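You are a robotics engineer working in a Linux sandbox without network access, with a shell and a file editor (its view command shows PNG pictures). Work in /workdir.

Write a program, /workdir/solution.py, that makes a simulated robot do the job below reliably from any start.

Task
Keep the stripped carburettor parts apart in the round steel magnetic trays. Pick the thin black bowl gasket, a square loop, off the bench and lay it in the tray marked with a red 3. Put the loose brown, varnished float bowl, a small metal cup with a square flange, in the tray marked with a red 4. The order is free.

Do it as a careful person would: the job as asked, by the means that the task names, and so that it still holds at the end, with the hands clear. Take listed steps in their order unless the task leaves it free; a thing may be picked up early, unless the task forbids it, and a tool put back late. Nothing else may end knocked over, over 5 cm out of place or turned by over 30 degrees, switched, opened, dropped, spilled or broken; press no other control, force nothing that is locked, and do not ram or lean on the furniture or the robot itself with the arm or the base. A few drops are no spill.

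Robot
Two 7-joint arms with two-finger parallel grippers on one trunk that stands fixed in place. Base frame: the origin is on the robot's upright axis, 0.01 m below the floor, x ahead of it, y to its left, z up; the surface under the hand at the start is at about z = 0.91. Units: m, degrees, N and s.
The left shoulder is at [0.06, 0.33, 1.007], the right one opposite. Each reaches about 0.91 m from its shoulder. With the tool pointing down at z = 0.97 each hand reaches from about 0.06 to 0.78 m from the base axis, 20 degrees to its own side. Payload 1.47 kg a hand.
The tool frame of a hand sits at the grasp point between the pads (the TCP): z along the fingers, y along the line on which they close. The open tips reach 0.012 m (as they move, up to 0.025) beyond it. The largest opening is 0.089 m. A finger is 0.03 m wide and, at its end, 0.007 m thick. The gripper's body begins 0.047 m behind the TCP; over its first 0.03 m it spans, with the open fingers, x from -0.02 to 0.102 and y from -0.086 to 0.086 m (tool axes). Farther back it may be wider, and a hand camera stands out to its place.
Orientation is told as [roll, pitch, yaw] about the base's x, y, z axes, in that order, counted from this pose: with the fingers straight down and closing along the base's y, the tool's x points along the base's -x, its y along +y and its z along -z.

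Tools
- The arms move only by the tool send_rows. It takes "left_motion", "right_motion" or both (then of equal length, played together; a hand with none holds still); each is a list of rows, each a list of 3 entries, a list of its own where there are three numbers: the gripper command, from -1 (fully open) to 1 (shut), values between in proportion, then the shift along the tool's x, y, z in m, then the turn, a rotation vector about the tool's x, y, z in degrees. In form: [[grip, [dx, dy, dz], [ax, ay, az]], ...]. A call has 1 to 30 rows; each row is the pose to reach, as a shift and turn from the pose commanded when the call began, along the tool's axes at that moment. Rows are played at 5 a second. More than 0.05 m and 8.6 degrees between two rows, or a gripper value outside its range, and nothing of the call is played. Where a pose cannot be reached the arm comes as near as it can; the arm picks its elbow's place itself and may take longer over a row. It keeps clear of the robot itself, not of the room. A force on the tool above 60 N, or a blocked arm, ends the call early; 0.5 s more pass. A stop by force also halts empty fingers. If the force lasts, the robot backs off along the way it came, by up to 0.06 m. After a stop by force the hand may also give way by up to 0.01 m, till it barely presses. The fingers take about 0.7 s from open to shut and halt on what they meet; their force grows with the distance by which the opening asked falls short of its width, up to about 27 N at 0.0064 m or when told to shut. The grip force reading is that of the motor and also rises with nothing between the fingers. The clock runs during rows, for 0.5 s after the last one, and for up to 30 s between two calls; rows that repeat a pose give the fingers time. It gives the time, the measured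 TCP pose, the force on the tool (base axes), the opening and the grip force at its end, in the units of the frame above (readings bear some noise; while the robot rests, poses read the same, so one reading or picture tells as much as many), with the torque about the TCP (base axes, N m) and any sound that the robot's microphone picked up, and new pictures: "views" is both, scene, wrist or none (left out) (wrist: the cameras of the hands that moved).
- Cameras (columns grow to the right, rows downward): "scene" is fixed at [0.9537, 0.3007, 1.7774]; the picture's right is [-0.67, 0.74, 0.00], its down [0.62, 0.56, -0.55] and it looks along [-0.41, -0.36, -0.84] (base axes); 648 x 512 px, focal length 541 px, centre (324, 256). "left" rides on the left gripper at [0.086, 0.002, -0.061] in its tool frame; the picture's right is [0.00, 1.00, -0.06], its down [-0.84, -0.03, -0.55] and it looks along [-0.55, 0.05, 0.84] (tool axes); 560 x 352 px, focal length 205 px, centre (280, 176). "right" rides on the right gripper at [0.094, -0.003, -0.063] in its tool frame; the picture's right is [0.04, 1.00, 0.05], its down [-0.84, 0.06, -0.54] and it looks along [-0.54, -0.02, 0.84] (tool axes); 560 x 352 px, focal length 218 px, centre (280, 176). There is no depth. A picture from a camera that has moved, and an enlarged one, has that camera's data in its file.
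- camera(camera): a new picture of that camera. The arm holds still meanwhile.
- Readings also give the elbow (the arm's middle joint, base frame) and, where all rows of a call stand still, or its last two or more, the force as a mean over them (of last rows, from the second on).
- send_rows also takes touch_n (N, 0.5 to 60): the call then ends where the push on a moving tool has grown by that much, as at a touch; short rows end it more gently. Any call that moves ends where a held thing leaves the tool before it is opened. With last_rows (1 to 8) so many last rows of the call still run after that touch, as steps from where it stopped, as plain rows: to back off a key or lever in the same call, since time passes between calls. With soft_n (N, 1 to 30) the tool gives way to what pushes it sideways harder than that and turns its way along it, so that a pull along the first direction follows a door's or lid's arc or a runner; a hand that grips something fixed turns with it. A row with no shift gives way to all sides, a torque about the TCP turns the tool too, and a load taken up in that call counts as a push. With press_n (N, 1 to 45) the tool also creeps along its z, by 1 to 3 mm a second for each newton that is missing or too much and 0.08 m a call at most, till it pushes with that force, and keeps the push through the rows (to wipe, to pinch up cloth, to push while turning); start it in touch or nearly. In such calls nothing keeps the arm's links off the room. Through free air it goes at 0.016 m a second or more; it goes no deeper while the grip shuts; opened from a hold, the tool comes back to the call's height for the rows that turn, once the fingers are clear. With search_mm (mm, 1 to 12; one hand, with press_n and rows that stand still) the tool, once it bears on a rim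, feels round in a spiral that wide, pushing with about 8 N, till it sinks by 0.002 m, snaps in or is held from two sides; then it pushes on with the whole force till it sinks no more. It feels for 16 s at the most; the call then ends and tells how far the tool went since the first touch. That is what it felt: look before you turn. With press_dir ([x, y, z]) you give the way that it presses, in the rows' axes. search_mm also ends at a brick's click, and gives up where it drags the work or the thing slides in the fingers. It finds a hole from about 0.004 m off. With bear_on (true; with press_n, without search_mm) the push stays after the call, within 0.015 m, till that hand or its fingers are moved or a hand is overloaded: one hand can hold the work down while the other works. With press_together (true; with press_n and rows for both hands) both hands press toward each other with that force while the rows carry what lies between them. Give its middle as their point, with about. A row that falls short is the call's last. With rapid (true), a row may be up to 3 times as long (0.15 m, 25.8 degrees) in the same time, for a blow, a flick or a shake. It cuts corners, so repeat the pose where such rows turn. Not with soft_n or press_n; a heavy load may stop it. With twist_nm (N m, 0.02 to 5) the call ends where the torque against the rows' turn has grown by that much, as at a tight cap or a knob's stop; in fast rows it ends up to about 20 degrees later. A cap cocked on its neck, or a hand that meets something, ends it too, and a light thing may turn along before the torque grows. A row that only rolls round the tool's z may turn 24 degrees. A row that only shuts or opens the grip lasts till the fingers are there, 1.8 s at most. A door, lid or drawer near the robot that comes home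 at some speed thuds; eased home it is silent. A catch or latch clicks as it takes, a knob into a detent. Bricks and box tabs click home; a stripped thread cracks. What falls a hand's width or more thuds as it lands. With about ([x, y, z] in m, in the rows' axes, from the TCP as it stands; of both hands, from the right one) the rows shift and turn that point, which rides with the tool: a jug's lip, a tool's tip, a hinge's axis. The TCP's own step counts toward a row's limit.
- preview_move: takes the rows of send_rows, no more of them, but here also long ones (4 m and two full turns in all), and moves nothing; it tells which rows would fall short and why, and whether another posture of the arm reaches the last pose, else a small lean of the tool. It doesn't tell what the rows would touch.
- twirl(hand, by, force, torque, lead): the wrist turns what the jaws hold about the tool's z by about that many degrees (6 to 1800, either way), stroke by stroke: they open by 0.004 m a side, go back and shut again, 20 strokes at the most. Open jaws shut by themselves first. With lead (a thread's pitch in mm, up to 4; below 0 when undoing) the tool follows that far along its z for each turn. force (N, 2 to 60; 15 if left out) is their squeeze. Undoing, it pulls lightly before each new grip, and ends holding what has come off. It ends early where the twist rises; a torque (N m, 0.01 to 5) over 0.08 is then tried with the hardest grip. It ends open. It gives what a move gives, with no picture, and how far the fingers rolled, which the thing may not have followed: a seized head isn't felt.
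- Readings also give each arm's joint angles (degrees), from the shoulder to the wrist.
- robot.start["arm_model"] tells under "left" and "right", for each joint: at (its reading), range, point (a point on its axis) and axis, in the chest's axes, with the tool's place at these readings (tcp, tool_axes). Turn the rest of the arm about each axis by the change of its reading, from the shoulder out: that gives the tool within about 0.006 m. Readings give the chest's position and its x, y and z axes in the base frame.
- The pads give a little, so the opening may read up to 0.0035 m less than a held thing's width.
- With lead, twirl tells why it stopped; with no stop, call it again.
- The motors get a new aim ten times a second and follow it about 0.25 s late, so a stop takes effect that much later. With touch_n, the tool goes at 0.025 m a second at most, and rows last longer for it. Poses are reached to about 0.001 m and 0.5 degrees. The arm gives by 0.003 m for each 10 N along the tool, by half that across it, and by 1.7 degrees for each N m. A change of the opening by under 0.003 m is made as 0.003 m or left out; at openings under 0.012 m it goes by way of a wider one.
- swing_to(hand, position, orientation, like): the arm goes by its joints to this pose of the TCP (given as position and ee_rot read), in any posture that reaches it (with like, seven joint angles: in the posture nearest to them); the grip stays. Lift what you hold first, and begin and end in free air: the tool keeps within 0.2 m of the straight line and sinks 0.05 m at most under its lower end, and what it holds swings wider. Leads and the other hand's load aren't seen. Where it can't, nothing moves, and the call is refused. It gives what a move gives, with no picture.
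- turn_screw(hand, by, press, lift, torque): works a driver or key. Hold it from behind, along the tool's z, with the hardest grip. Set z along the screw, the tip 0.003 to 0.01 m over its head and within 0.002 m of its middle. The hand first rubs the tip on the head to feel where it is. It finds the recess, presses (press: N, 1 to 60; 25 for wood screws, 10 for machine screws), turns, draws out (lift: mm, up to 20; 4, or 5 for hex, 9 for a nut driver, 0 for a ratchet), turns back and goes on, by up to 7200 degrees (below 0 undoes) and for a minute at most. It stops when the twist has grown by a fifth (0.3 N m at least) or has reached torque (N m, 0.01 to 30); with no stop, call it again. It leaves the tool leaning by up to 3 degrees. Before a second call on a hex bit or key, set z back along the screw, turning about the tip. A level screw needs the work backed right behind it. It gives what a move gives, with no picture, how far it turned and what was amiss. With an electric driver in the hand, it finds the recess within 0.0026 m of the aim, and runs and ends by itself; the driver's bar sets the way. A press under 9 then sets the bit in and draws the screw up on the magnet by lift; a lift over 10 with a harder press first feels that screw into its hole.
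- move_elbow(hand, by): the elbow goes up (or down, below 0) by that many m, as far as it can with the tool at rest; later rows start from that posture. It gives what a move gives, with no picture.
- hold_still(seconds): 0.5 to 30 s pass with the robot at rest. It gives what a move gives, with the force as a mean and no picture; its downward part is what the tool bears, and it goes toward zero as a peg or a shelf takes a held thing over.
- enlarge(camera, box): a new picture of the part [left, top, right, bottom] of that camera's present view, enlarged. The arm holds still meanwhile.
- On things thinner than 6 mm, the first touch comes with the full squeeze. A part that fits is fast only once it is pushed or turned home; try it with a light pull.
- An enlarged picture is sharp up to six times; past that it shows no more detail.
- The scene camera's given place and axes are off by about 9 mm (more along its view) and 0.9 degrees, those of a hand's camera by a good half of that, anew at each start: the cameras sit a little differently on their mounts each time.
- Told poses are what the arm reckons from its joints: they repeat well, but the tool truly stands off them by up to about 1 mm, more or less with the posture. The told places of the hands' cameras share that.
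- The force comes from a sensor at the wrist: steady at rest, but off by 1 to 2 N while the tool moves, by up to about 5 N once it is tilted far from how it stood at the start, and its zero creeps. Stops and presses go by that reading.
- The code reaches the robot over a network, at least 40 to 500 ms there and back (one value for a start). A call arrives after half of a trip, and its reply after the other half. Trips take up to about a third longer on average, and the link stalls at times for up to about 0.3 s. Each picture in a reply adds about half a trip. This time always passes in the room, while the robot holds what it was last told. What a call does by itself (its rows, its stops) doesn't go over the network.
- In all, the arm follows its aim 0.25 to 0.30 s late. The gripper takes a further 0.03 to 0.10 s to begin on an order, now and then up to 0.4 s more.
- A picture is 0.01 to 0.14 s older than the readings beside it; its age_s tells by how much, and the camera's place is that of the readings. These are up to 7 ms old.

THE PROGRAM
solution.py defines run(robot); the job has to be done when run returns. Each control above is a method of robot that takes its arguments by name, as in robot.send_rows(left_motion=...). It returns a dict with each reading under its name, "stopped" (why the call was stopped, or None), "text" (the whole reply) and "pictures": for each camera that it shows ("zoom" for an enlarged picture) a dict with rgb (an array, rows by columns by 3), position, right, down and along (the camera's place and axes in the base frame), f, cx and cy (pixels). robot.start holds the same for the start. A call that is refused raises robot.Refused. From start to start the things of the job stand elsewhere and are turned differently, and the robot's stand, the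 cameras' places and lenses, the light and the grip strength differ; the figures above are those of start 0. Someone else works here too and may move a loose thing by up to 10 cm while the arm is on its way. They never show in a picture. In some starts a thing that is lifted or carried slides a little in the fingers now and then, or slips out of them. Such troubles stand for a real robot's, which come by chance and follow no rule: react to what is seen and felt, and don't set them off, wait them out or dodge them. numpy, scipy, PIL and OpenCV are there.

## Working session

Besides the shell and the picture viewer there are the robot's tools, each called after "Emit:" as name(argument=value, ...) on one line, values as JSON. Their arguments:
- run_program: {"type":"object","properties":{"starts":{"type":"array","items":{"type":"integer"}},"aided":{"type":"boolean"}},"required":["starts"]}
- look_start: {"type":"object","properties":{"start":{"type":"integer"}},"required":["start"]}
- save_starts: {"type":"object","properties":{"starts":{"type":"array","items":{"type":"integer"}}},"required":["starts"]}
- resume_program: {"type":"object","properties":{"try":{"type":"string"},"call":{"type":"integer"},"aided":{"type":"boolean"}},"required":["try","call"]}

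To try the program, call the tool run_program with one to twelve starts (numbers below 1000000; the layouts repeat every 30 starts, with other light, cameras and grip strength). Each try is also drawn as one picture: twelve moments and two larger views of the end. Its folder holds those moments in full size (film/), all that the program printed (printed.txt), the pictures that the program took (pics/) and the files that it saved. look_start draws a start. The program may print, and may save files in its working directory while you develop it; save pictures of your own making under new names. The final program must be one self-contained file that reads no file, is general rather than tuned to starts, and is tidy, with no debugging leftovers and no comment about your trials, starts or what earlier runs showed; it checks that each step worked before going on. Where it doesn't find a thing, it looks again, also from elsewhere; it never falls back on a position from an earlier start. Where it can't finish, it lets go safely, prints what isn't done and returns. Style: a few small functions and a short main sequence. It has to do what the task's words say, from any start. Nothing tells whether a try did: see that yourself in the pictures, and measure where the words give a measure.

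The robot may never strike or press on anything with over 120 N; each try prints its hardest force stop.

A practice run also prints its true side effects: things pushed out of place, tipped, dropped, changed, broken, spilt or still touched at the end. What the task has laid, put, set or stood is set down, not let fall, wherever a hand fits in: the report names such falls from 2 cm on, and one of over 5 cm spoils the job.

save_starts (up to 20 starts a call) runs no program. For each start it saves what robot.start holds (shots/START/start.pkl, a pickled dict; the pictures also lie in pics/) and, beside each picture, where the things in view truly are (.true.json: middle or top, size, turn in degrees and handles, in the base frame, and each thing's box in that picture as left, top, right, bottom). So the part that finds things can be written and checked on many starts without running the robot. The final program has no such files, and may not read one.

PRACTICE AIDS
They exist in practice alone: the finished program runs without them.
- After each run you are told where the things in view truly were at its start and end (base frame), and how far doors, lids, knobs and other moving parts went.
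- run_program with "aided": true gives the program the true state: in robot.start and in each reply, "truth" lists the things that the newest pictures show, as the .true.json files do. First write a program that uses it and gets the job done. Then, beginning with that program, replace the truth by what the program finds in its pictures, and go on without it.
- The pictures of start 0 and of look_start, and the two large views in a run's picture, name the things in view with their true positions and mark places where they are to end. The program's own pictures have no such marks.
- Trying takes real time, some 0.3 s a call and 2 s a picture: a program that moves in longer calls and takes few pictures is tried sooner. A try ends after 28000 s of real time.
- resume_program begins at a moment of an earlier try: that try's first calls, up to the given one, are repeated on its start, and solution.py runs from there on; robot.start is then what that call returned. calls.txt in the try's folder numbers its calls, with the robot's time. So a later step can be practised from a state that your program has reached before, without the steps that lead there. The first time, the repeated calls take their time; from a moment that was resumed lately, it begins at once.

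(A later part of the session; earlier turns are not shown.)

Emit:
run_program(starts=[731115,731117,731118,731119,731120,731121,731122,731124,731125])

```text
start 731115: the program ran to its end; ended at 173 s after 86 calls; force stops 0; side effects: none; picture: runs/029_start731115/film.png
truly, at the start (base frame, m): hardened old gasket middle [0.45, -0.077, 0.897], turned -163.0 degrees; magnetic tray 3 top [0.879, -0.035, 0.908], turned -92.0 degrees; spare float bowl middle [0.31, 0.004, 0.926], turned -39.0 degrees; magnetic tray 4 top [0.858, -0.192, 0.908], turned -92.0 degrees; steel washer middle [0.456, -0.34, 0.897], turned -112.0 degrees; choke lever middle [0.604, 0.094, 0.97], turned to -0.0 degrees (shut 0.0, open 72.0); steel washer middle [0.531, -0.301, 0.897], turned -153.0 degrees; throttle lever middle [0.652, 0.082, 0.998], turned to -0.0 degrees (shut 0.0, open 55.0); float bowl middle [0.581, 0.121, 0.914], turned -89.0 degrees; float bowl middle [0.58, 0.196, 0.914], turned -89.0 degrees; steel washer middle [0.567, -0.225, 0.897], turned -106.0 degrees; carburettor bank middle [0.633, 0.084, 0.951], turned -89.0 degrees; float bowl middle [0.582, 0.046, 0.914], turned -89.0 degrees; top cover middle [0.677, 0.122, 1.0], turned -89.0 degrees; jet spanner middle [0.527, -0.384, 0.898], turned -71.0 degrees; top cover middle [0.676, 0.198, 1.0], turned -89.0 degrees
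truly, at the end (base frame, m): hardened old gasket middle [0.878, -0.04, 0.909], turned -163.0 degrees; magnetic tray 3 top [0.88, -0.041, 0.908], turned -91.0 degrees; spare float bowl middle [0.857, -0.191, 0.937], turned -72.0 degrees; magnetic tray 4 top [0.858, -0.192, 0.908], turned -92.0 degrees; steel washer middle [0.456, -0.34, 0.897], turned -112.0 degrees; jet spanner middle [0.527, -0.384, 0.898], turned -71.0 degrees; steel washer middle [0.531, -0.301, 0.897], turned -153.0 degrees; top cover middle [0.676, 0.198, 1.0], turned -89.0 degrees; steel washer middle [0.567, -0.225, 0.897], turned -106.0 degrees; float bowl middle [0.58, 0.196, 0.914], turned -89.0 degrees; choke lever middle [0.604, 0.094, 0.97], turned to -0.0 degrees (shut 0.0, open 72.0); top cover middle [0.677, 0.122, 1.0], turned -89.0 degrees; float bowl middle [0.581, 0.121, 0.914], turned -89.0 degrees; brass brush middle [0.639, -0.526, 0.908], turned -7.0 degrees; throttle lever middle [0.652, 0.082, 0.998], turned to -0.0 degrees (shut 0.0, open 55.0); cross-head screwdriver middle [0.764, -0.346, 0.909], turned 177.0 degrees
truly, parts that move: choke lever turns from 0 (shut) to 72 (open) degrees: -0 at the start, -0 to -0 on the way, -0 at the end; throttle lever turns from 0 (shut) to 55 (open) degrees: -0 at the start, -0 to -0 on the way, -0 at the end; fourth drain screw turns from 0 (shut) to 360 (open) degrees: 0 at the start, 0 to 0 on the way, 0 at the end; third drain screw turns from 0 (shut) to 360 (open) degrees: 0 at the start, 0 to 0 on the way, 0 at the end
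The gasket lies in tray 3.
The float bowl lies in tray 4.

start 731117: the program ran to its end; ended at 171 s after 86 calls; force stops 0; side effects: none; picture: runs/029_start731117/film.png
truly, at the start (base frame, m): hardened old gasket middle [0.296, 0.32, 0.9], turned 92.0 degrees; magnetic tray 3 top [0.855, 0.156, 0.911], turned -92.0 degrees; spare float bowl middle [0.235, -0.087, 0.928], turned 13.0 degrees; magnetic tray 4 top [0.838, -0.008, 0.911], turned -86.0 degrees; steel washer middle [0.515, -0.136, 0.9], turned -148.0 degrees; steel washer middle [0.505, -0.047, 0.9], turned -101.0 degrees; steel washer middle [0.566, -0.122, 0.9], turned -38.0 degrees; jet spanner middle [0.514, -0.281, 0.901], turned -10.0 degrees; choke lever middle [0.577, 0.271, 0.973], turned to -0.0 degrees (shut 0.0, open 72.0); float bowl middle [0.56, 0.147, 0.917], turned -87.0 degrees; throttle lever middle [0.625, 0.261, 1.001], turned to -0.0 degrees (shut 0.0, open 55.0); float bowl middle [0.557, 0.223, 0.917], turned -87.0 degrees; float bowl middle [0.553, 0.298, 0.917], turned -87.0 degrees; cross-head screwdriver middle [0.752, -0.163, 0.912], turned 179.0 degrees; carburettor bank middle [0.606, 0.263, 0.954], turned -87.0 degrees; third drain screw middle [0.55, 0.199, 0.907], turned to 0.0 degrees (shut 0.0, open 360.0)
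truly, at the end (base frame, m): hardened old gasket middle [0.859, 0.157, 0.912], turned 169.0 degrees; magnetic tray 3 top [0.855, 0.156, 0.911], turned -92.0 degrees; spare float bowl middle [0.838, -0.007, 0.94], turned 59.0 degrees; magnetic tray 4 top [0.838, -0.008, 0.911], turned -86.0 degrees; choke lever middle [0.577, 0.271, 0.973], turned to -0.0 degrees (shut 0.0, open 72.0); top cover middle [0.645, 0.377, 1.003], turned -87.0 degrees; throttle lever middle [0.625, 0.261, 1.001], turned to -0.0 degrees (shut 0.0, open 55.0); top cover middle [0.649, 0.302, 1.003], turned -87.0 degrees; float bowl middle [0.55, 0.373, 0.917], turned -87.0 degrees; float bowl middle [0.553, 0.298, 0.917], turned -87.0 degrees; carburettor bank middle [0.606, 0.263, 0.954], turned -87.0 degrees; jet spanner middle [0.514, -0.281, 0.901], turned -10.0 degrees; top cover middle [0.652, 0.227, 1.003], turned -87.0 degrees; float bowl middle [0.557, 0.223, 0.917], turned -87.0 degrees; caliper slider middle [0.446, -0.529, 0.906], slid to 0.06 (shut 0.0, open 0.15); digital caliper middle [0.46, -0.545, 0.904], turned -109.0 degrees
truly, parts that move: choke lever turns from 0 (shut) to 72 (open) degrees: -0 at the start, -0 to -0 on the way, -0 at the end; throttle lever turns from 0 (shut) to 55 (open) degrees: -0 at the start, -0 to -0 on the way, -0 at the end; third drain screw turns from 0 (shut) to 360 (open) degrees: 0 at the start, 0 to 0 on the way, 0 at the end; caliper slider slides from 0 (shut) to 150 (open) mm: 60 at the start, 60 to 60 on the way, 60 at the end; first drain screw turns from 0 (shut) to 360 (open) degrees: 0 at the start, 0 to 0 on the way, 0 at the end; second drain screw turns from 0 (shut) to 360 (open) degrees: 0 at the start, 0 to 0 on the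 way, 0 at the end; spray button slides from 0 (shut) to 3 (open) mm: -0 at the start, -0 to -0 on the way, -0 at the end
The gasket lies in tray 3.
The float bowl lies in tray 4.

start 731118: the program ran to its end; ended at 367 s after 144 calls; force stops 0; side effects: none; picture: runs/029_start731118/film.png
truly, at the start (base frame, m): hardened old gasket middle [0.388, 0.206, 0.894], turned -151.0 degrees; magnetic tray 3 top [0.872, 0.286, 0.905], turned -94.0 degrees; spare float bowl middle [0.412, -0.05, 0.922], turned 39.0 degrees; magnetic tray 4 top [0.885, 0.129, 0.905], turned -81.0 degrees; choke lever middle [0.582, 0.355, 0.967], turned to -0.0 degrees (shut 0.0, open 72.0); float bowl middle [0.569, 0.303, 0.911], turned -78.0 degrees; throttle lever middle [0.631, 0.352, 0.995], turned to -0.0 degrees (shut 0.0, open 55.0); float bowl middle [0.554, 0.377, 0.911], turned -78.0 degrees; carburettor bank middle [0.612, 0.351, 0.948], turned -78.0 degrees; float bowl middle [0.585, 0.23, 0.911], turned -78.0 degrees; float bowl middle [0.538, 0.451, 0.911], turned -78.0 degrees; top cover middle [0.663, 0.323, 0.997], turned -78.0 degrees; top cover middle [0.647, 0.397, 0.997], turned -78.0 degrees; top cover middle [0.679, 0.25, 0.997], turned -78.0 degrees; steel washer middle [0.542, -0.023, 0.894], turned -70.0 degrees; top cover middle [0.632, 0.47, 0.997], turned -78.0 degrees
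truly, at the end (base frame, m): hardened old gasket middle [0.876, 0.285, 0.906], turned 170.0 degrees; magnetic tray 3 top [0.874, 0.285, 0.905], turned -94.0 degrees; spare float bowl middle [0.884, 0.13, 0.934], turned 68.0 degrees; magnetic tray 4 top [0.885, 0.129, 0.905], turned -81.0 degrees; choke lever middle [0.582, 0.355, 0.967], turned to -0.0 degrees (shut 0.0, open 72.0); throttle lever middle [0.631, 0.352, 0.995], turned to -0.0 degrees (shut 0.0, open 55.0); top cover middle [0.647, 0.397, 0.997], turned -78.0 degrees; carburettor bank middle [0.612, 0.351, 0.948], turned -78.0 degrees; top cover middle [0.632, 0.47, 0.997], turned -78.0 degrees; float bowl middle [0.554, 0.377, 0.911], turned -78.0 degrees; top cover middle [0.663, 0.323, 0.997], turned -78.0 degrees; float bowl middle [0.538, 0.451, 0.911], turned -78.0 degrees; float bowl middle [0.569, 0.303, 0.911], turned -78.0 degrees; top cover middle [0.679, 0.25, 0.997], turned -78.0 degrees; float bowl middle [0.585, 0.23, 0.911], turned -78.0 degrees; caliper slider middle [0.581, -0.474, 0.9], slid to 0.06 (shut 0.0, open 0.15)
truly, parts that move: choke lever turns from 0 (shut) to 72 (open) degrees: -0 at the start, -0 to -0 on the way, -0 at the end; throttle lever turns from 0 (shut) to 55 (open) degrees: -0 at the start, -0 to -0 on the way, -0 at the end; caliper slider slides from 0 (shut) to 150 (open) mm: 60 at the start, 60 to 60 on the way, 60 at the end; fourth drain screw turns from 0 (shut) to 360 (open) degrees: 0 at the start, 0 to 0 on the way, 0 at the end; spray button slides from 0 (shut) to 3 (open) mm: -0 at the start, -0 to -0 on the way, -0 at the end
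gasket: stopped in row 20 (left hand): the held thing left the tool; the commanded pose is now the measured one
The gasket lies in tray 3.
The float bowl lies in tray 4.

start 731119: the program ran to its end; ended at 168 s after 85 calls; force stops 0; side effects: none; picture: runs/029_start731119/film.png
truly, at the start (base frame, m): hardened old gasket middle [0.458, -0.087, 0.893], turned 19.0 degrees; magnetic tray 3 top [0.852, 0.054, 0.903], turned -103.0 degrees; spare float bowl middle [0.339, 0.012, 0.921], turned -104.0 degrees; magnetic tray 4 top [0.817, -0.096, 0.903], turned -96.0 degrees; choke lever middle [0.559, 0.175, 0.966], turned to -0.0 degrees (shut 0.0, open 72.0); throttle lever middle [0.608, 0.164, 0.993], turned to -0.0 degrees (shut 0.0, open 55.0); steel washer middle [0.438, -0.231, 0.893], turned -101.0 degrees; carburettor bank middle [0.588, 0.166, 0.947], turned -87.0 degrees; float bowl middle [0.535, 0.201, 0.909], turned -87.0 degrees; top cover middle [0.631, 0.206, 0.996], turned -87.0 degrees; float bowl middle [0.539, 0.126, 0.909], turned -87.0 degrees; steel washer middle [0.466, -0.242, 0.893], turned -44.0 degrees; top cover middle [0.634, 0.131, 0.996], turned -87.0 degrees; float bowl middle [0.532, 0.276, 0.909], turned -87.0 degrees; top cover middle [0.627, 0.281, 0.996], turned -87.0 degrees; steel washer middle [0.458, -0.292, 0.893], turned -110.0 degrees
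truly, at the end (base frame, m): hardened old gasket middle [0.852, 0.053, 0.904], turned -27.0 degrees; magnetic tray 3 top [0.853, 0.054, 0.903], turned -103.0 degrees; spare float bowl middle [0.815, -0.094, 0.932], turned -81.0 degrees; magnetic tray 4 top [0.817, -0.096, 0.903], turned -96.0 degrees; top cover middle [0.627, 0.281, 0.996], turned -87.0 degrees; steel washer middle [0.458, -0.292, 0.893], turned -110.0 degrees; float bowl middle [0.532, 0.276, 0.909], turned -87.0 degrees; choke lever middle [0.559, 0.175, 0.966], turned to -0.0 degrees (shut 0.0, open 72.0); top cover middle [0.631, 0.206, 0.996], turned -87.0 degrees; steel washer middle [0.466, -0.242, 0.893], turned -44.0 degrees; jet spanner middle [0.557, -0.357, 0.894], turned -24.0 degrees; steel washer middle [0.438, -0.231, 0.893], turned -101.0 degrees; throttle lever middle [0.608, 0.164, 0.993], turned to -0.0 degrees (shut 0.0, open 55.0); float bowl middle [0.535, 0.201, 0.909], turned -87.0 degrees; carburettor bank middle [0.588, 0.166, 0.947], turned -87.0 degrees; caliper slider middle [0.444, -0.575, 0.898], slid to 0.06 (shut 0.0, open 0.15)
truly, parts that move: choke lever turns from 0 (shut) to 72 (open) degrees: -0 at the start, -0 to -0 on the way, -0 at the end; throttle lever turns from 0 (shut) to 55 (open) degrees: -0 at the start, -0 to -0 on the way, -0 at the end; caliper slider slides from 0 (shut) to 150 (open) mm: 60 at the start, 60 to 60 on the way, 60 at the end; fourth drain screw turns from 0 (shut) to 360 (open) degrees: 0 at the start, 0 to 0 on the way, 0 at the end; third drain screw turns from 0 (shut) to 360 (open) degrees: 0 at the start, 0 to 0 on the way, 0 at the end
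The gasket lies in tray 3.
The float bowl lies in tray 4.

start 731120: the program ran to its end; ended at 209 s after 88 calls; force stops 0; side effects: none; picture: runs/029_start731120/film.png
truly, at the start (base frame, m): hardened old gasket middle [0.322, 0.117, 0.907], turned -51.0 degrees; magnetic tray 3 top [0.817, 0.048, 0.917], turned -94.0 degrees; spare float bowl middle [0.418, -0.183, 0.935], turned 61.0 degrees; magnetic tray 4 top [0.824, -0.111, 0.917], turned -85.0 degrees; choke lever middle [0.531, 0.13, 0.98], turned to -0.0 degrees (shut 0.0, open 72.0); throttle lever middle [0.58, 0.125, 1.008], turned to -0.0 degrees (shut 0.0, open 55.0); top cover middle [0.598, 0.169, 1.01], turned -81.0 degrees; carburettor bank middle [0.561, 0.125, 0.961], turned -81.0 degrees; top cover middle [0.61, 0.095, 1.01], turned -81.0 degrees; float bowl middle [0.504, 0.154, 0.923], turned -81.0 degrees; top cover middle [0.586, 0.243, 1.01], turned -81.0 degrees; float bowl middle [0.516, 0.079, 0.923], turned -81.0 degrees; float bowl middle [0.492, 0.228, 0.923], turned -81.0 degrees; steel washer middle [0.521, -0.197, 0.907], turned -83.0 degrees; first drain screw middle [0.488, 0.204, 0.913], turned to 0.0 degrees (shut 0.0, open 360.0); top cover middle [0.623, 0.021, 1.01], turned -81.0 degrees
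truly, at the end (base frame, m): hardened old gasket middle [0.819, 0.048, 0.919], turned -78.0 degrees; magnetic tray 3 top [0.817, 0.048, 0.917], turned -94.0 degrees; spare float bowl middle [0.823, -0.11, 0.947], turned 98.0 degrees; magnetic tray 4 top [0.824, -0.111, 0.917], turned -85.0 degrees; top cover middle [0.586, 0.243, 1.01], turned -81.0 degrees; float bowl middle [0.492, 0.228, 0.923], turned -81.0 degrees; top cover middle [0.598, 0.169, 1.01], turned -81.0 degrees; steel washer middle [0.539, -0.293, 0.907], turned -70.0 degrees; steel washer middle [0.542, -0.276, 0.907], turned -85.0 degrees; jet spanner middle [0.587, -0.4, 0.908], turned 19.0 degrees; choke lever middle [0.531, 0.13, 0.98], turned to -0.0 degrees (shut 0.0, open 72.0); throttle lever middle [0.58, 0.125, 1.008], turned to -0.0 degrees (shut 0.0, open 55.0); steel washer middle [0.521, -0.197, 0.907], turned -83.0 degrees; float bowl middle [0.504, 0.154, 0.923], turned -81.0 degrees; carburettor bank middle [0.561, 0.125, 0.961], turned -81.0 degrees; brass brush middle [0.612, -0.481, 0.917], turned 9.0 degrees
truly, parts that move: choke lever turns from 0 (shut) to 72 (open) degrees: -0 at the start, -0 to -0 on the way, -0 at the end; throttle lever turns from 0 (shut) to 55 (open) degrees: -0 at the start, -0 to -0 on the way, -0 at the end; first drain screw turns from 0 (shut) to 360 (open) degrees: 0 at the start, 0 to 0 on the way, 0 at the end; second drain screw turns from 0 (shut) to 360 (open) degrees: 0 at the start, 0 to 0 on the way, 0 at the end; third drain screw turns from 0 (shut) to 360 (open) degrees: 0 at the start, 0 to 0 on the way, 0 at the end; fourth drain screw turns from 0 (shut) to 360 (open) degrees: 0 at the start, 0 to 0 on the way, 0 at the end
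The gasket lies in tray 3.
The float bowl lies in tray 4.

start 731121: the program ran to its end; ended at 166 s after 88 calls; force stops 0; side effects: none; picture: runs/029_start731121/film.png
truly, at the start (base frame, m): hardened old gasket middle [0.334, -0.027, 0.896], turned -80.0 degrees; magnetic tray 3 top [0.843, 0.037, 0.907], turned -87.0 degrees; spare float bowl middle [0.292, 0.071, 0.925], turned 78.0 degrees; magnetic tray 4 top [0.829, -0.118, 0.907], turned -100.0 degrees; steel washer middle [0.414, -0.249, 0.896], turned -82.0 degrees; choke lever middle [0.56, 0.148, 0.969], turned to -0.0 degrees (shut 0.0, open 72.0); steel washer middle [0.526, -0.245, 0.896], turned -85.0 degrees; throttle lever middle [0.608, 0.138, 0.997], turned to -0.0 degrees (shut 0.0, open 55.0); float bowl middle [0.535, 0.174, 0.913], turned -86.0 degrees; steel washer middle [0.529, -0.278, 0.896], turned -94.0 degrees; float bowl middle [0.531, 0.249, 0.913], turned -86.0 degrees; carburettor bank middle [0.589, 0.14, 0.95], turned -86.0 degrees; top cover middle [0.631, 0.18, 0.999], turned -86.0 degrees; float bowl middle [0.54, 0.099, 0.913], turned -86.0 degrees; top cover middle [0.626, 0.255, 0.999], turned -86.0 degrees; float bowl middle [0.545, 0.024, 0.913], turned -86.0 degrees
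truly, at the end (base frame, m): hardened old gasket middle [0.842, 0.039, 0.908], turned -117.0 degrees; magnetic tray 3 top [0.843, 0.038, 0.907], turned -87.0 degrees; spare float bowl middle [0.828, -0.118, 0.936], turned 90.0 degrees; magnetic tray 4 top [0.829, -0.118, 0.907], turned -100.0 degrees; top cover middle [0.626, 0.255, 0.999], turned -86.0 degrees; jet spanner middle [0.526, -0.336, 0.897], turned 2.0 degrees; steel washer middle [0.414, -0.249, 0.896], turned -82.0 degrees; float bowl middle [0.531, 0.249, 0.913], turned -86.0 degrees; steel washer middle [0.529, -0.278, 0.896], turned -94.0 degrees; steel washer middle [0.526, -0.245, 0.896], turned -85.0 degrees; top cover middle [0.631, 0.18, 0.999], turned -86.0 degrees; choke lever middle [0.56, 0.148, 0.969], turned to -0.0 degrees (shut 0.0, open 72.0); brass brush middle [0.575, -0.436, 0.907], turned -24.0 degrees; throttle lever middle [0.608, 0.138, 0.997], turned to -0.0 degrees (shut 0.0, open 55.0); float bowl middle [0.535, 0.174, 0.913], turned -86.0 degrees; carburettor bank middle [0.589, 0.14, 0.95], turned -86.0 degrees
truly, parts that move: choke lever turns from 0 (shut) to 72 (open) degrees: -0 at the start, -0 to -0 on the way, -0 at the end; throttle lever turns from 0 (shut) to 55 (open) degrees: -0 at the start, -0 to -0 on the way, -0 at the end; fourth drain screw turns from 0 (shut) to 360 (open) degrees: 0 at the start, 0 to 0 on the way, 0 at the end; third drain screw turns from 0 (shut) to 360 (open) degrees: 0 at the start, 0 to 0 on the way, 0 at the end; second drain screw turns from 0 (shut) to 360 (open) degrees: 0 at the start, 0 to 0 on the way, 0 at the end; first drain screw turns from 0 (shut) to 360 (open) degrees: 0 at the start, 0 to 0 on the way, 0 at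 the end
The gasket lies in tray 3.
The float bowl lies in tray 4.

start 731122: the program ran to its end; ended at 183 s after 85 calls; force stops 0; side effects: none; picture: runs/029_start731122/film.png
truly, at the start (base frame, m): hardened old gasket middle [0.367, -0.024, 0.905], turned 41.0 degrees; magnetic tray 3 top [0.848, 0.068, 0.915], turned -112.0 degrees; spare float bowl middle [0.54, -0.073, 0.933], turned -92.0 degrees; magnetic tray 4 top [0.815, -0.088, 0.915], turned -92.0 degrees; choke lever middle [0.554, 0.187, 0.978], turned to -0.0 degrees (shut 0.0, open 72.0); throttle lever middle [0.602, 0.176, 1.006], turned to -0.0 degrees (shut 0.0, open 55.0); float bowl middle [0.533, 0.138, 0.921], turned -88.0 degrees; float bowl middle [0.536, 0.063, 0.921], turned -88.0 degrees; carburettor bank middle [0.583, 0.178, 0.959], turned -88.0 degrees; top cover middle [0.629, 0.142, 1.008], turned -88.0 degrees; top cover middle [0.632, 0.067, 1.008], turned -88.0 degrees; float bowl middle [0.53, 0.214, 0.921], turned -88.0 degrees; top cover middle [0.626, 0.217, 1.008], turned -88.0 degrees; float bowl middle [0.527, 0.289, 0.921], turned -88.0 degrees; top cover middle [0.623, 0.293, 1.008], turned -88.0 degrees; steel washer middle [0.429, -0.271, 0.905], turned -69.0 degrees
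truly, at the end (base frame, m): hardened old gasket middle [0.85, 0.066, 0.917], turned 54.0 degrees; magnetic tray 3 top [0.848, 0.068, 0.915], turned -112.0 degrees; spare float bowl middle [0.815, -0.088, 0.945], turned -129.0 degrees; magnetic tray 4 top [0.815, -0.088, 0.915], turned -92.0 degrees; top cover middle [0.623, 0.293, 1.008], turned -88.0 degrees; float bowl middle [0.527, 0.289, 0.921], turned -88.0 degrees; steel washer middle [0.429, -0.271, 0.905], turned -69.0 degrees; choke lever middle [0.554, 0.187, 0.978], turned to -0.0 degrees (shut 0.0, open 72.0); top cover middle [0.626, 0.217, 1.008], turned -88.0 degrees; jet spanner middle [0.529, -0.321, 0.906], turned -61.0 degrees; throttle lever middle [0.602, 0.176, 1.006], turned to -0.0 degrees (shut 0.0, open 55.0); steel washer middle [0.538, -0.281, 0.905], turned -55.0 degrees; float bowl middle [0.53, 0.214, 0.921], turned -88.0 degrees; carburettor bank middle [0.583, 0.178, 0.959], turned -88.0 degrees; brass brush middle [0.61, -0.416, 0.915], turned 1.0 degrees; top cover middle [0.629, 0.142, 1.008], turned -88.0 degrees
truly, parts that move: choke lever turns from 0 (shut) to 72 (open) degrees: -0 at the start, -0 to -0 on the way, -0 at the end; throttle lever turns from 0 (shut) to 55 (open) degrees: -0 at the start, -0 to -0 on the way, -0 at the end; fourth drain screw turns from 0 (shut) to 360 (open) degrees: 0 at the start, 0 to 0 on the way, 0 at the end; third drain screw turns from 0 (shut) to 360 (open) degrees: 0 at the start, 0 to 0 on the way, 0 at the end
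The gasket lies in tray 3.
The float bowl lies in tray 4.

start 731124: the program ran to its end; ended at 169 s after 82 calls; force stops 0; side effects: none; picture: runs/029_start731124/film.png
truly, at the start (base frame, m): hardened old gasket middle [0.264, -0.022, 0.906], turned -73.0 degrees; magnetic tray 3 top [0.873, 0.103, 0.917], turned -111.0 degrees; spare float bowl middle [0.343, -0.093, 0.935], turned 69.0 degrees; magnetic tray 4 top [0.739, -0.067, 0.917], turned -176.0 degrees; choke lever middle [0.598, 0.234, 0.979], turned to -0.0 degrees (shut 0.0, open 72.0); steel washer middle [0.486, -0.098, 0.906], turned -49.0 degrees; steel washer middle [0.497, -0.116, 0.906], turned -124.0 degrees; throttle lever middle [0.646, 0.222, 1.007], turned to -0.0 degrees (shut 0.0, open 55.0); float bowl middle [0.58, 0.11, 0.923], turned -88.0 degrees; float bowl middle [0.577, 0.185, 0.923], turned -88.0 degrees; steel washer middle [0.536, -0.139, 0.906], turned -64.0 degrees; top cover middle [0.675, 0.113, 1.009], turned -88.0 degrees; top cover middle [0.672, 0.189, 1.009], turned -88.0 degrees; carburettor bank middle [0.627, 0.225, 0.96], turned -88.0 degrees; float bowl middle [0.574, 0.26, 0.923], turned -88.0 degrees; top cover middle [0.67, 0.264, 1.009], turned -88.0 degrees
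truly, at the end (base frame, m): hardened old gasket middle [0.873, 0.101, 0.918], turned -90.0 degrees; magnetic tray 3 top [0.873, 0.103, 0.917], turned -111.0 degrees; spare float bowl middle [0.738, -0.066, 0.946], turned 68.0 degrees; magnetic tray 4 top [0.739, -0.067, 0.917], turned -176.0 degrees; choke lever middle [0.598, 0.234, 0.979], turned to -0.0 degrees (shut 0.0, open 72.0); top cover middle [0.667, 0.339, 1.009], turned -88.0 degrees; float bowl middle [0.572, 0.335, 0.923], turned -88.0 degrees; cover screw middle [0.669, 0.358, 1.003], turned -88.0 degrees; cover screw middle [0.67, 0.32, 1.003], turned -88.0 degrees; throttle lever middle [0.646, 0.222, 1.007], turned to -0.0 degrees (shut 0.0, open 55.0); top cover middle [0.67, 0.264, 1.009], turned -88.0 degrees; float bowl middle [0.574, 0.26, 0.923], turned -88.0 degrees; carburettor bank middle [0.627, 0.225, 0.96], turned -88.0 degrees; caliper slider middle [0.476, -0.564, 0.912], slid to 0.06 (shut 0.0, open 0.15); digital caliper middle [0.486, -0.583, 0.91], turned -122.0 degrees; top cover middle [0.672, 0.189, 1.009], turned -88.0 degrees
truly, parts that move: choke lever turns from 0 (shut) to 72 (open) degrees: -0 at the start, -0 to -0 on the way, -0 at the end; throttle lever turns from 0 (shut) to 55 (open) degrees: -0 at the start, -0 to -0 on the way, -0 at the end; caliper slider slides from 0 (shut) to 150 (open) mm: 60 at the start, 60 to 60 on the way, 60 at the end
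The gasket lies in tray 3.
The float bowl lies in tray 4.

start 731125: the program ran to its end; ended at 363 s after 181 calls; force stops 0; side effects: none; picture: runs/029_start731125/film.png
truly, at the start (base frame, m): hardened old gasket middle [0.227, 0.06, 0.903], turned -31.0 degrees; magnetic tray 3 top [0.843, 0.113, 0.914], turned -72.0 degrees; spare float bowl middle [0.452, -0.169, 0.932], turned 150.0 degrees; magnetic tray 4 top [0.848, -0.042, 0.914], turned -78.0 degrees; choke lever middle [0.536, 0.174, 0.976], turned to -0.0 degrees (shut 0.0, open 72.0); throttle lever middle [0.585, 0.172, 1.004], turned to -0.0 degrees (shut 0.0, open 55.0); carburettor bank middle [0.566, 0.171, 0.957], turned -76.0 degrees; float bowl middle [0.525, 0.122, 0.92], turned -76.0 degrees; float bowl middle [0.508, 0.195, 0.92], turned -76.0 degrees; top cover middle [0.618, 0.145, 1.006], turned -76.0 degrees; top cover middle [0.6, 0.218, 1.006], turned -76.0 degrees; float bowl middle [0.543, 0.049, 0.92], turned -76.0 degrees; top cover middle [0.636, 0.071, 1.006], turned -76.0 degrees; float bowl middle [0.49, 0.268, 0.92], turned -76.0 degrees; top cover middle [0.583, 0.291, 1.006], turned -76.0 degrees; steel washer middle [0.514, -0.277, 0.903], turned -126.0 degrees
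truly, at the end (base frame, m): hardened old gasket middle [0.843, 0.11, 0.915], turned -32.0 degrees; magnetic tray 3 top [0.844, 0.113, 0.914], turned -72.0 degrees; spare float bowl middle [0.847, -0.042, 0.943], turned 118.0 degrees; magnetic tray 4 top [0.848, -0.042, 0.914], turned -78.0 degrees; top cover middle [0.583, 0.291, 1.006], turned -76.0 degrees; float bowl middle [0.49, 0.268, 0.92], turned -76.0 degrees; top cover middle [0.6, 0.218, 1.006], turned -76.0 degrees; choke lever middle [0.536, 0.174, 0.976], turned to -0.0 degrees (shut 0.0, open 72.0); throttle lever middle [0.585, 0.172, 1.004], turned to -0.0 degrees (shut 0.0, open 55.0); steel washer middle [0.514, -0.277, 0.903], turned -126.0 degrees; float bowl middle [0.508, 0.195, 0.92], turned -76.0 degrees; jet spanner middle [0.58, -0.375, 0.904], turned 4.0 degrees; carburettor bank middle [0.566, 0.171, 0.957], turned -76.0 degrees; steel washer middle [0.57, -0.292, 0.903], turned -67.0 degrees; top cover middle [0.618, 0.145, 1.006], turned -76.0 degrees; steel washer middle [0.548, -0.163, 0.903], turned -30.0 degrees
truly, parts that move: choke lever turns from 0 (shut) to 72 (open) degrees: -0 at the start, -0 to -0 on the way, -0 at the end; throttle lever turns from 0 (shut) to 55 (open) degrees: -0 at the start, -0 to -0 on the way, -0 at the end; caliper slider slides from 0 (shut) to 150 (open) mm: 60 at the start, 60 to 60 on the way, 60 at the end; third drain screw turns from 0 (shut) to 360 (open) degrees: 0 at the start, 0 to 0 on the way, 0 at the end; fourth drain screw turns from 0 (shut) to 360 (open) degrees: 0 at the start, 0 to 0 on the way, 0 at the end
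gasket: stopped in row 4 (left hand): the held thing left the tool; the commanded pose is now the measured one
gasket: stopped in row 4 (left hand): the held thing left the tool; the commanded pose is now the measured one
gasket: stopped in row 6 (left hand): the held thing left the tool; the commanded pose is now the measured one
The gasket lies in tray 3.
The float bowl lies in tray 4.
```

```bash
cd /workdir; md5sum solution.py runs/029_start731125/solution.py; grep -cE 'slipped|left the tool' runs/02[789]_*/printed.txt | grep -v ':0'; grep -hvE 'slipped|left the tool| lies in tray' runs/02[789]_*/printed.txt; grep -n '#' solution.py | cut -c1-130
```

```text
ba9cabfcad32e15d871b964750fce463  solution.py
ba9cabfcad32e15d871b964750fce463  runs/029_start731125/solution.py
runs/027_start1049/printed.txt:1
runs/028_start52022/printed.txt:1
runs/028_start52026/printed.txt:1
runs/028_start52028/printed.txt:1
runs/028_start52029/printed.txt:5
runs/028_start52033/printed.txt:2
runs/029_start731118/printed.txt:1
runs/029_start731125/printed.txt:3
21:TRAY_WALL = ((0.0, 0.005, 0.025), (0.053, 0.062, 0.071))  # heights over the floor, inner radii
23:BANK_PROFILE = ((0.03, 0.045, 0.066, 0.085, 0.086), (0.128, 0.122, 0.085, 0.03, 0.0))  # half widths, heights
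27:TIPPING_RADIUS = 0.056  # a gasket on a rim tips into the tray if its middle is within this radius
36:LOOKOUTS = {  # a hand rests at the last of its lookouts
94:# ---------------------------------------------------------------- arms
191:# ---------------------------------------------------------------- pictures
267:    BOWL: dashes([(0, -32, 3), (35.7, -32, 3), (35.7, 30, 3), (6, 34, 3)],  # flange
269:                 [(0, -5.5, 41), (17, -6, 41)], [(0, 0, 41), (17, 0.5, 41)], [(5, 3, 41), (5, 20, 41)]),  # drain
390:    FINGER_EDGES_MM = [((-15, 44.4, -10), (-15, 44.4, 8), (-1.5, 0, 0)),  # from, to and outward, in tool axes
427:# ---------------------------------------------------------------- the bench
555:# ---------------------------------------------------------------- planning
756:# ---------------------------------------------------------------- handling
```

View /workdir/runs/028_start52029/film.png

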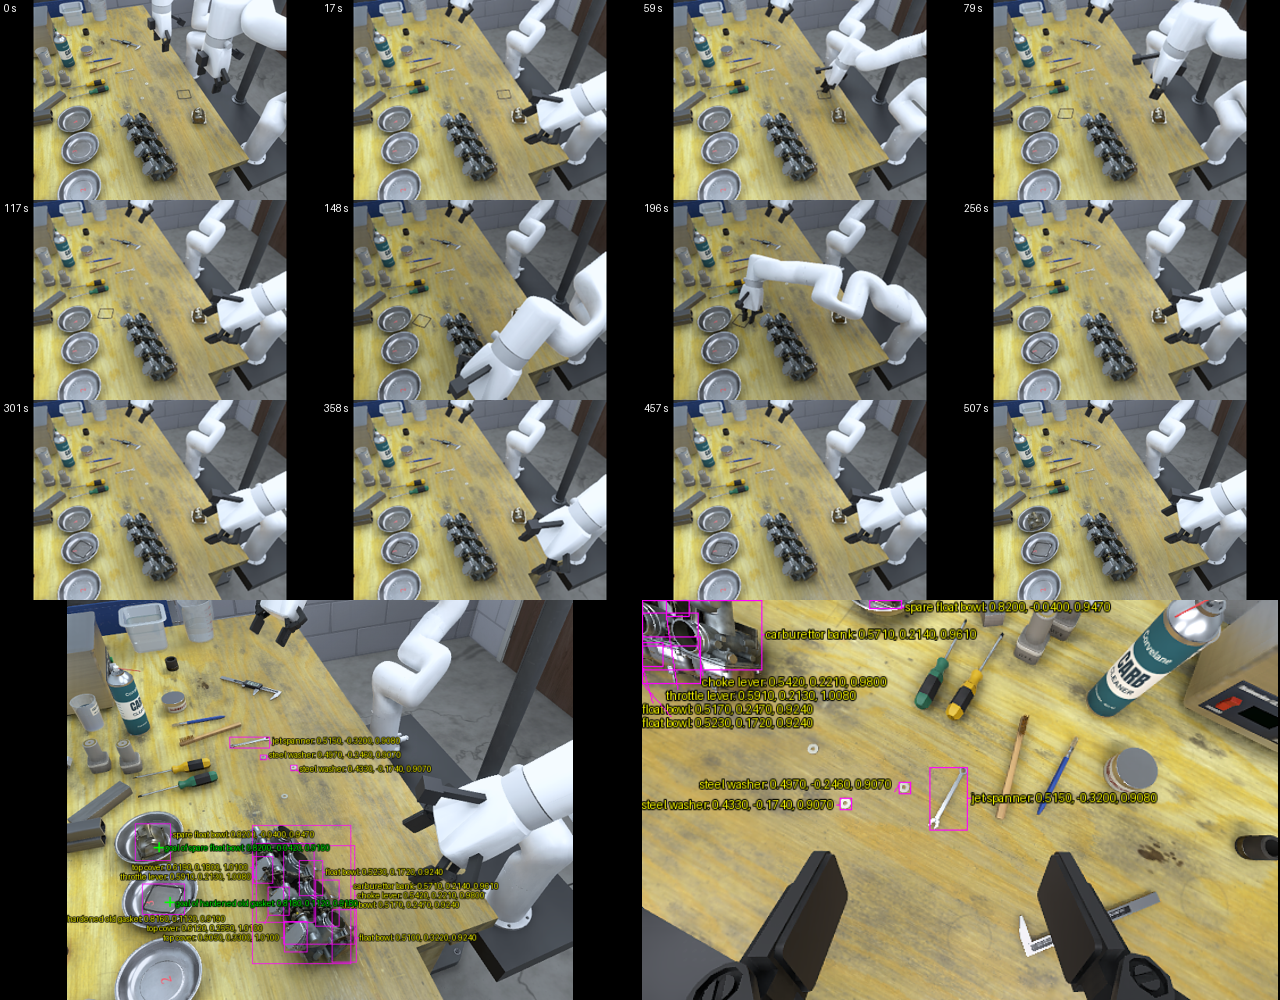

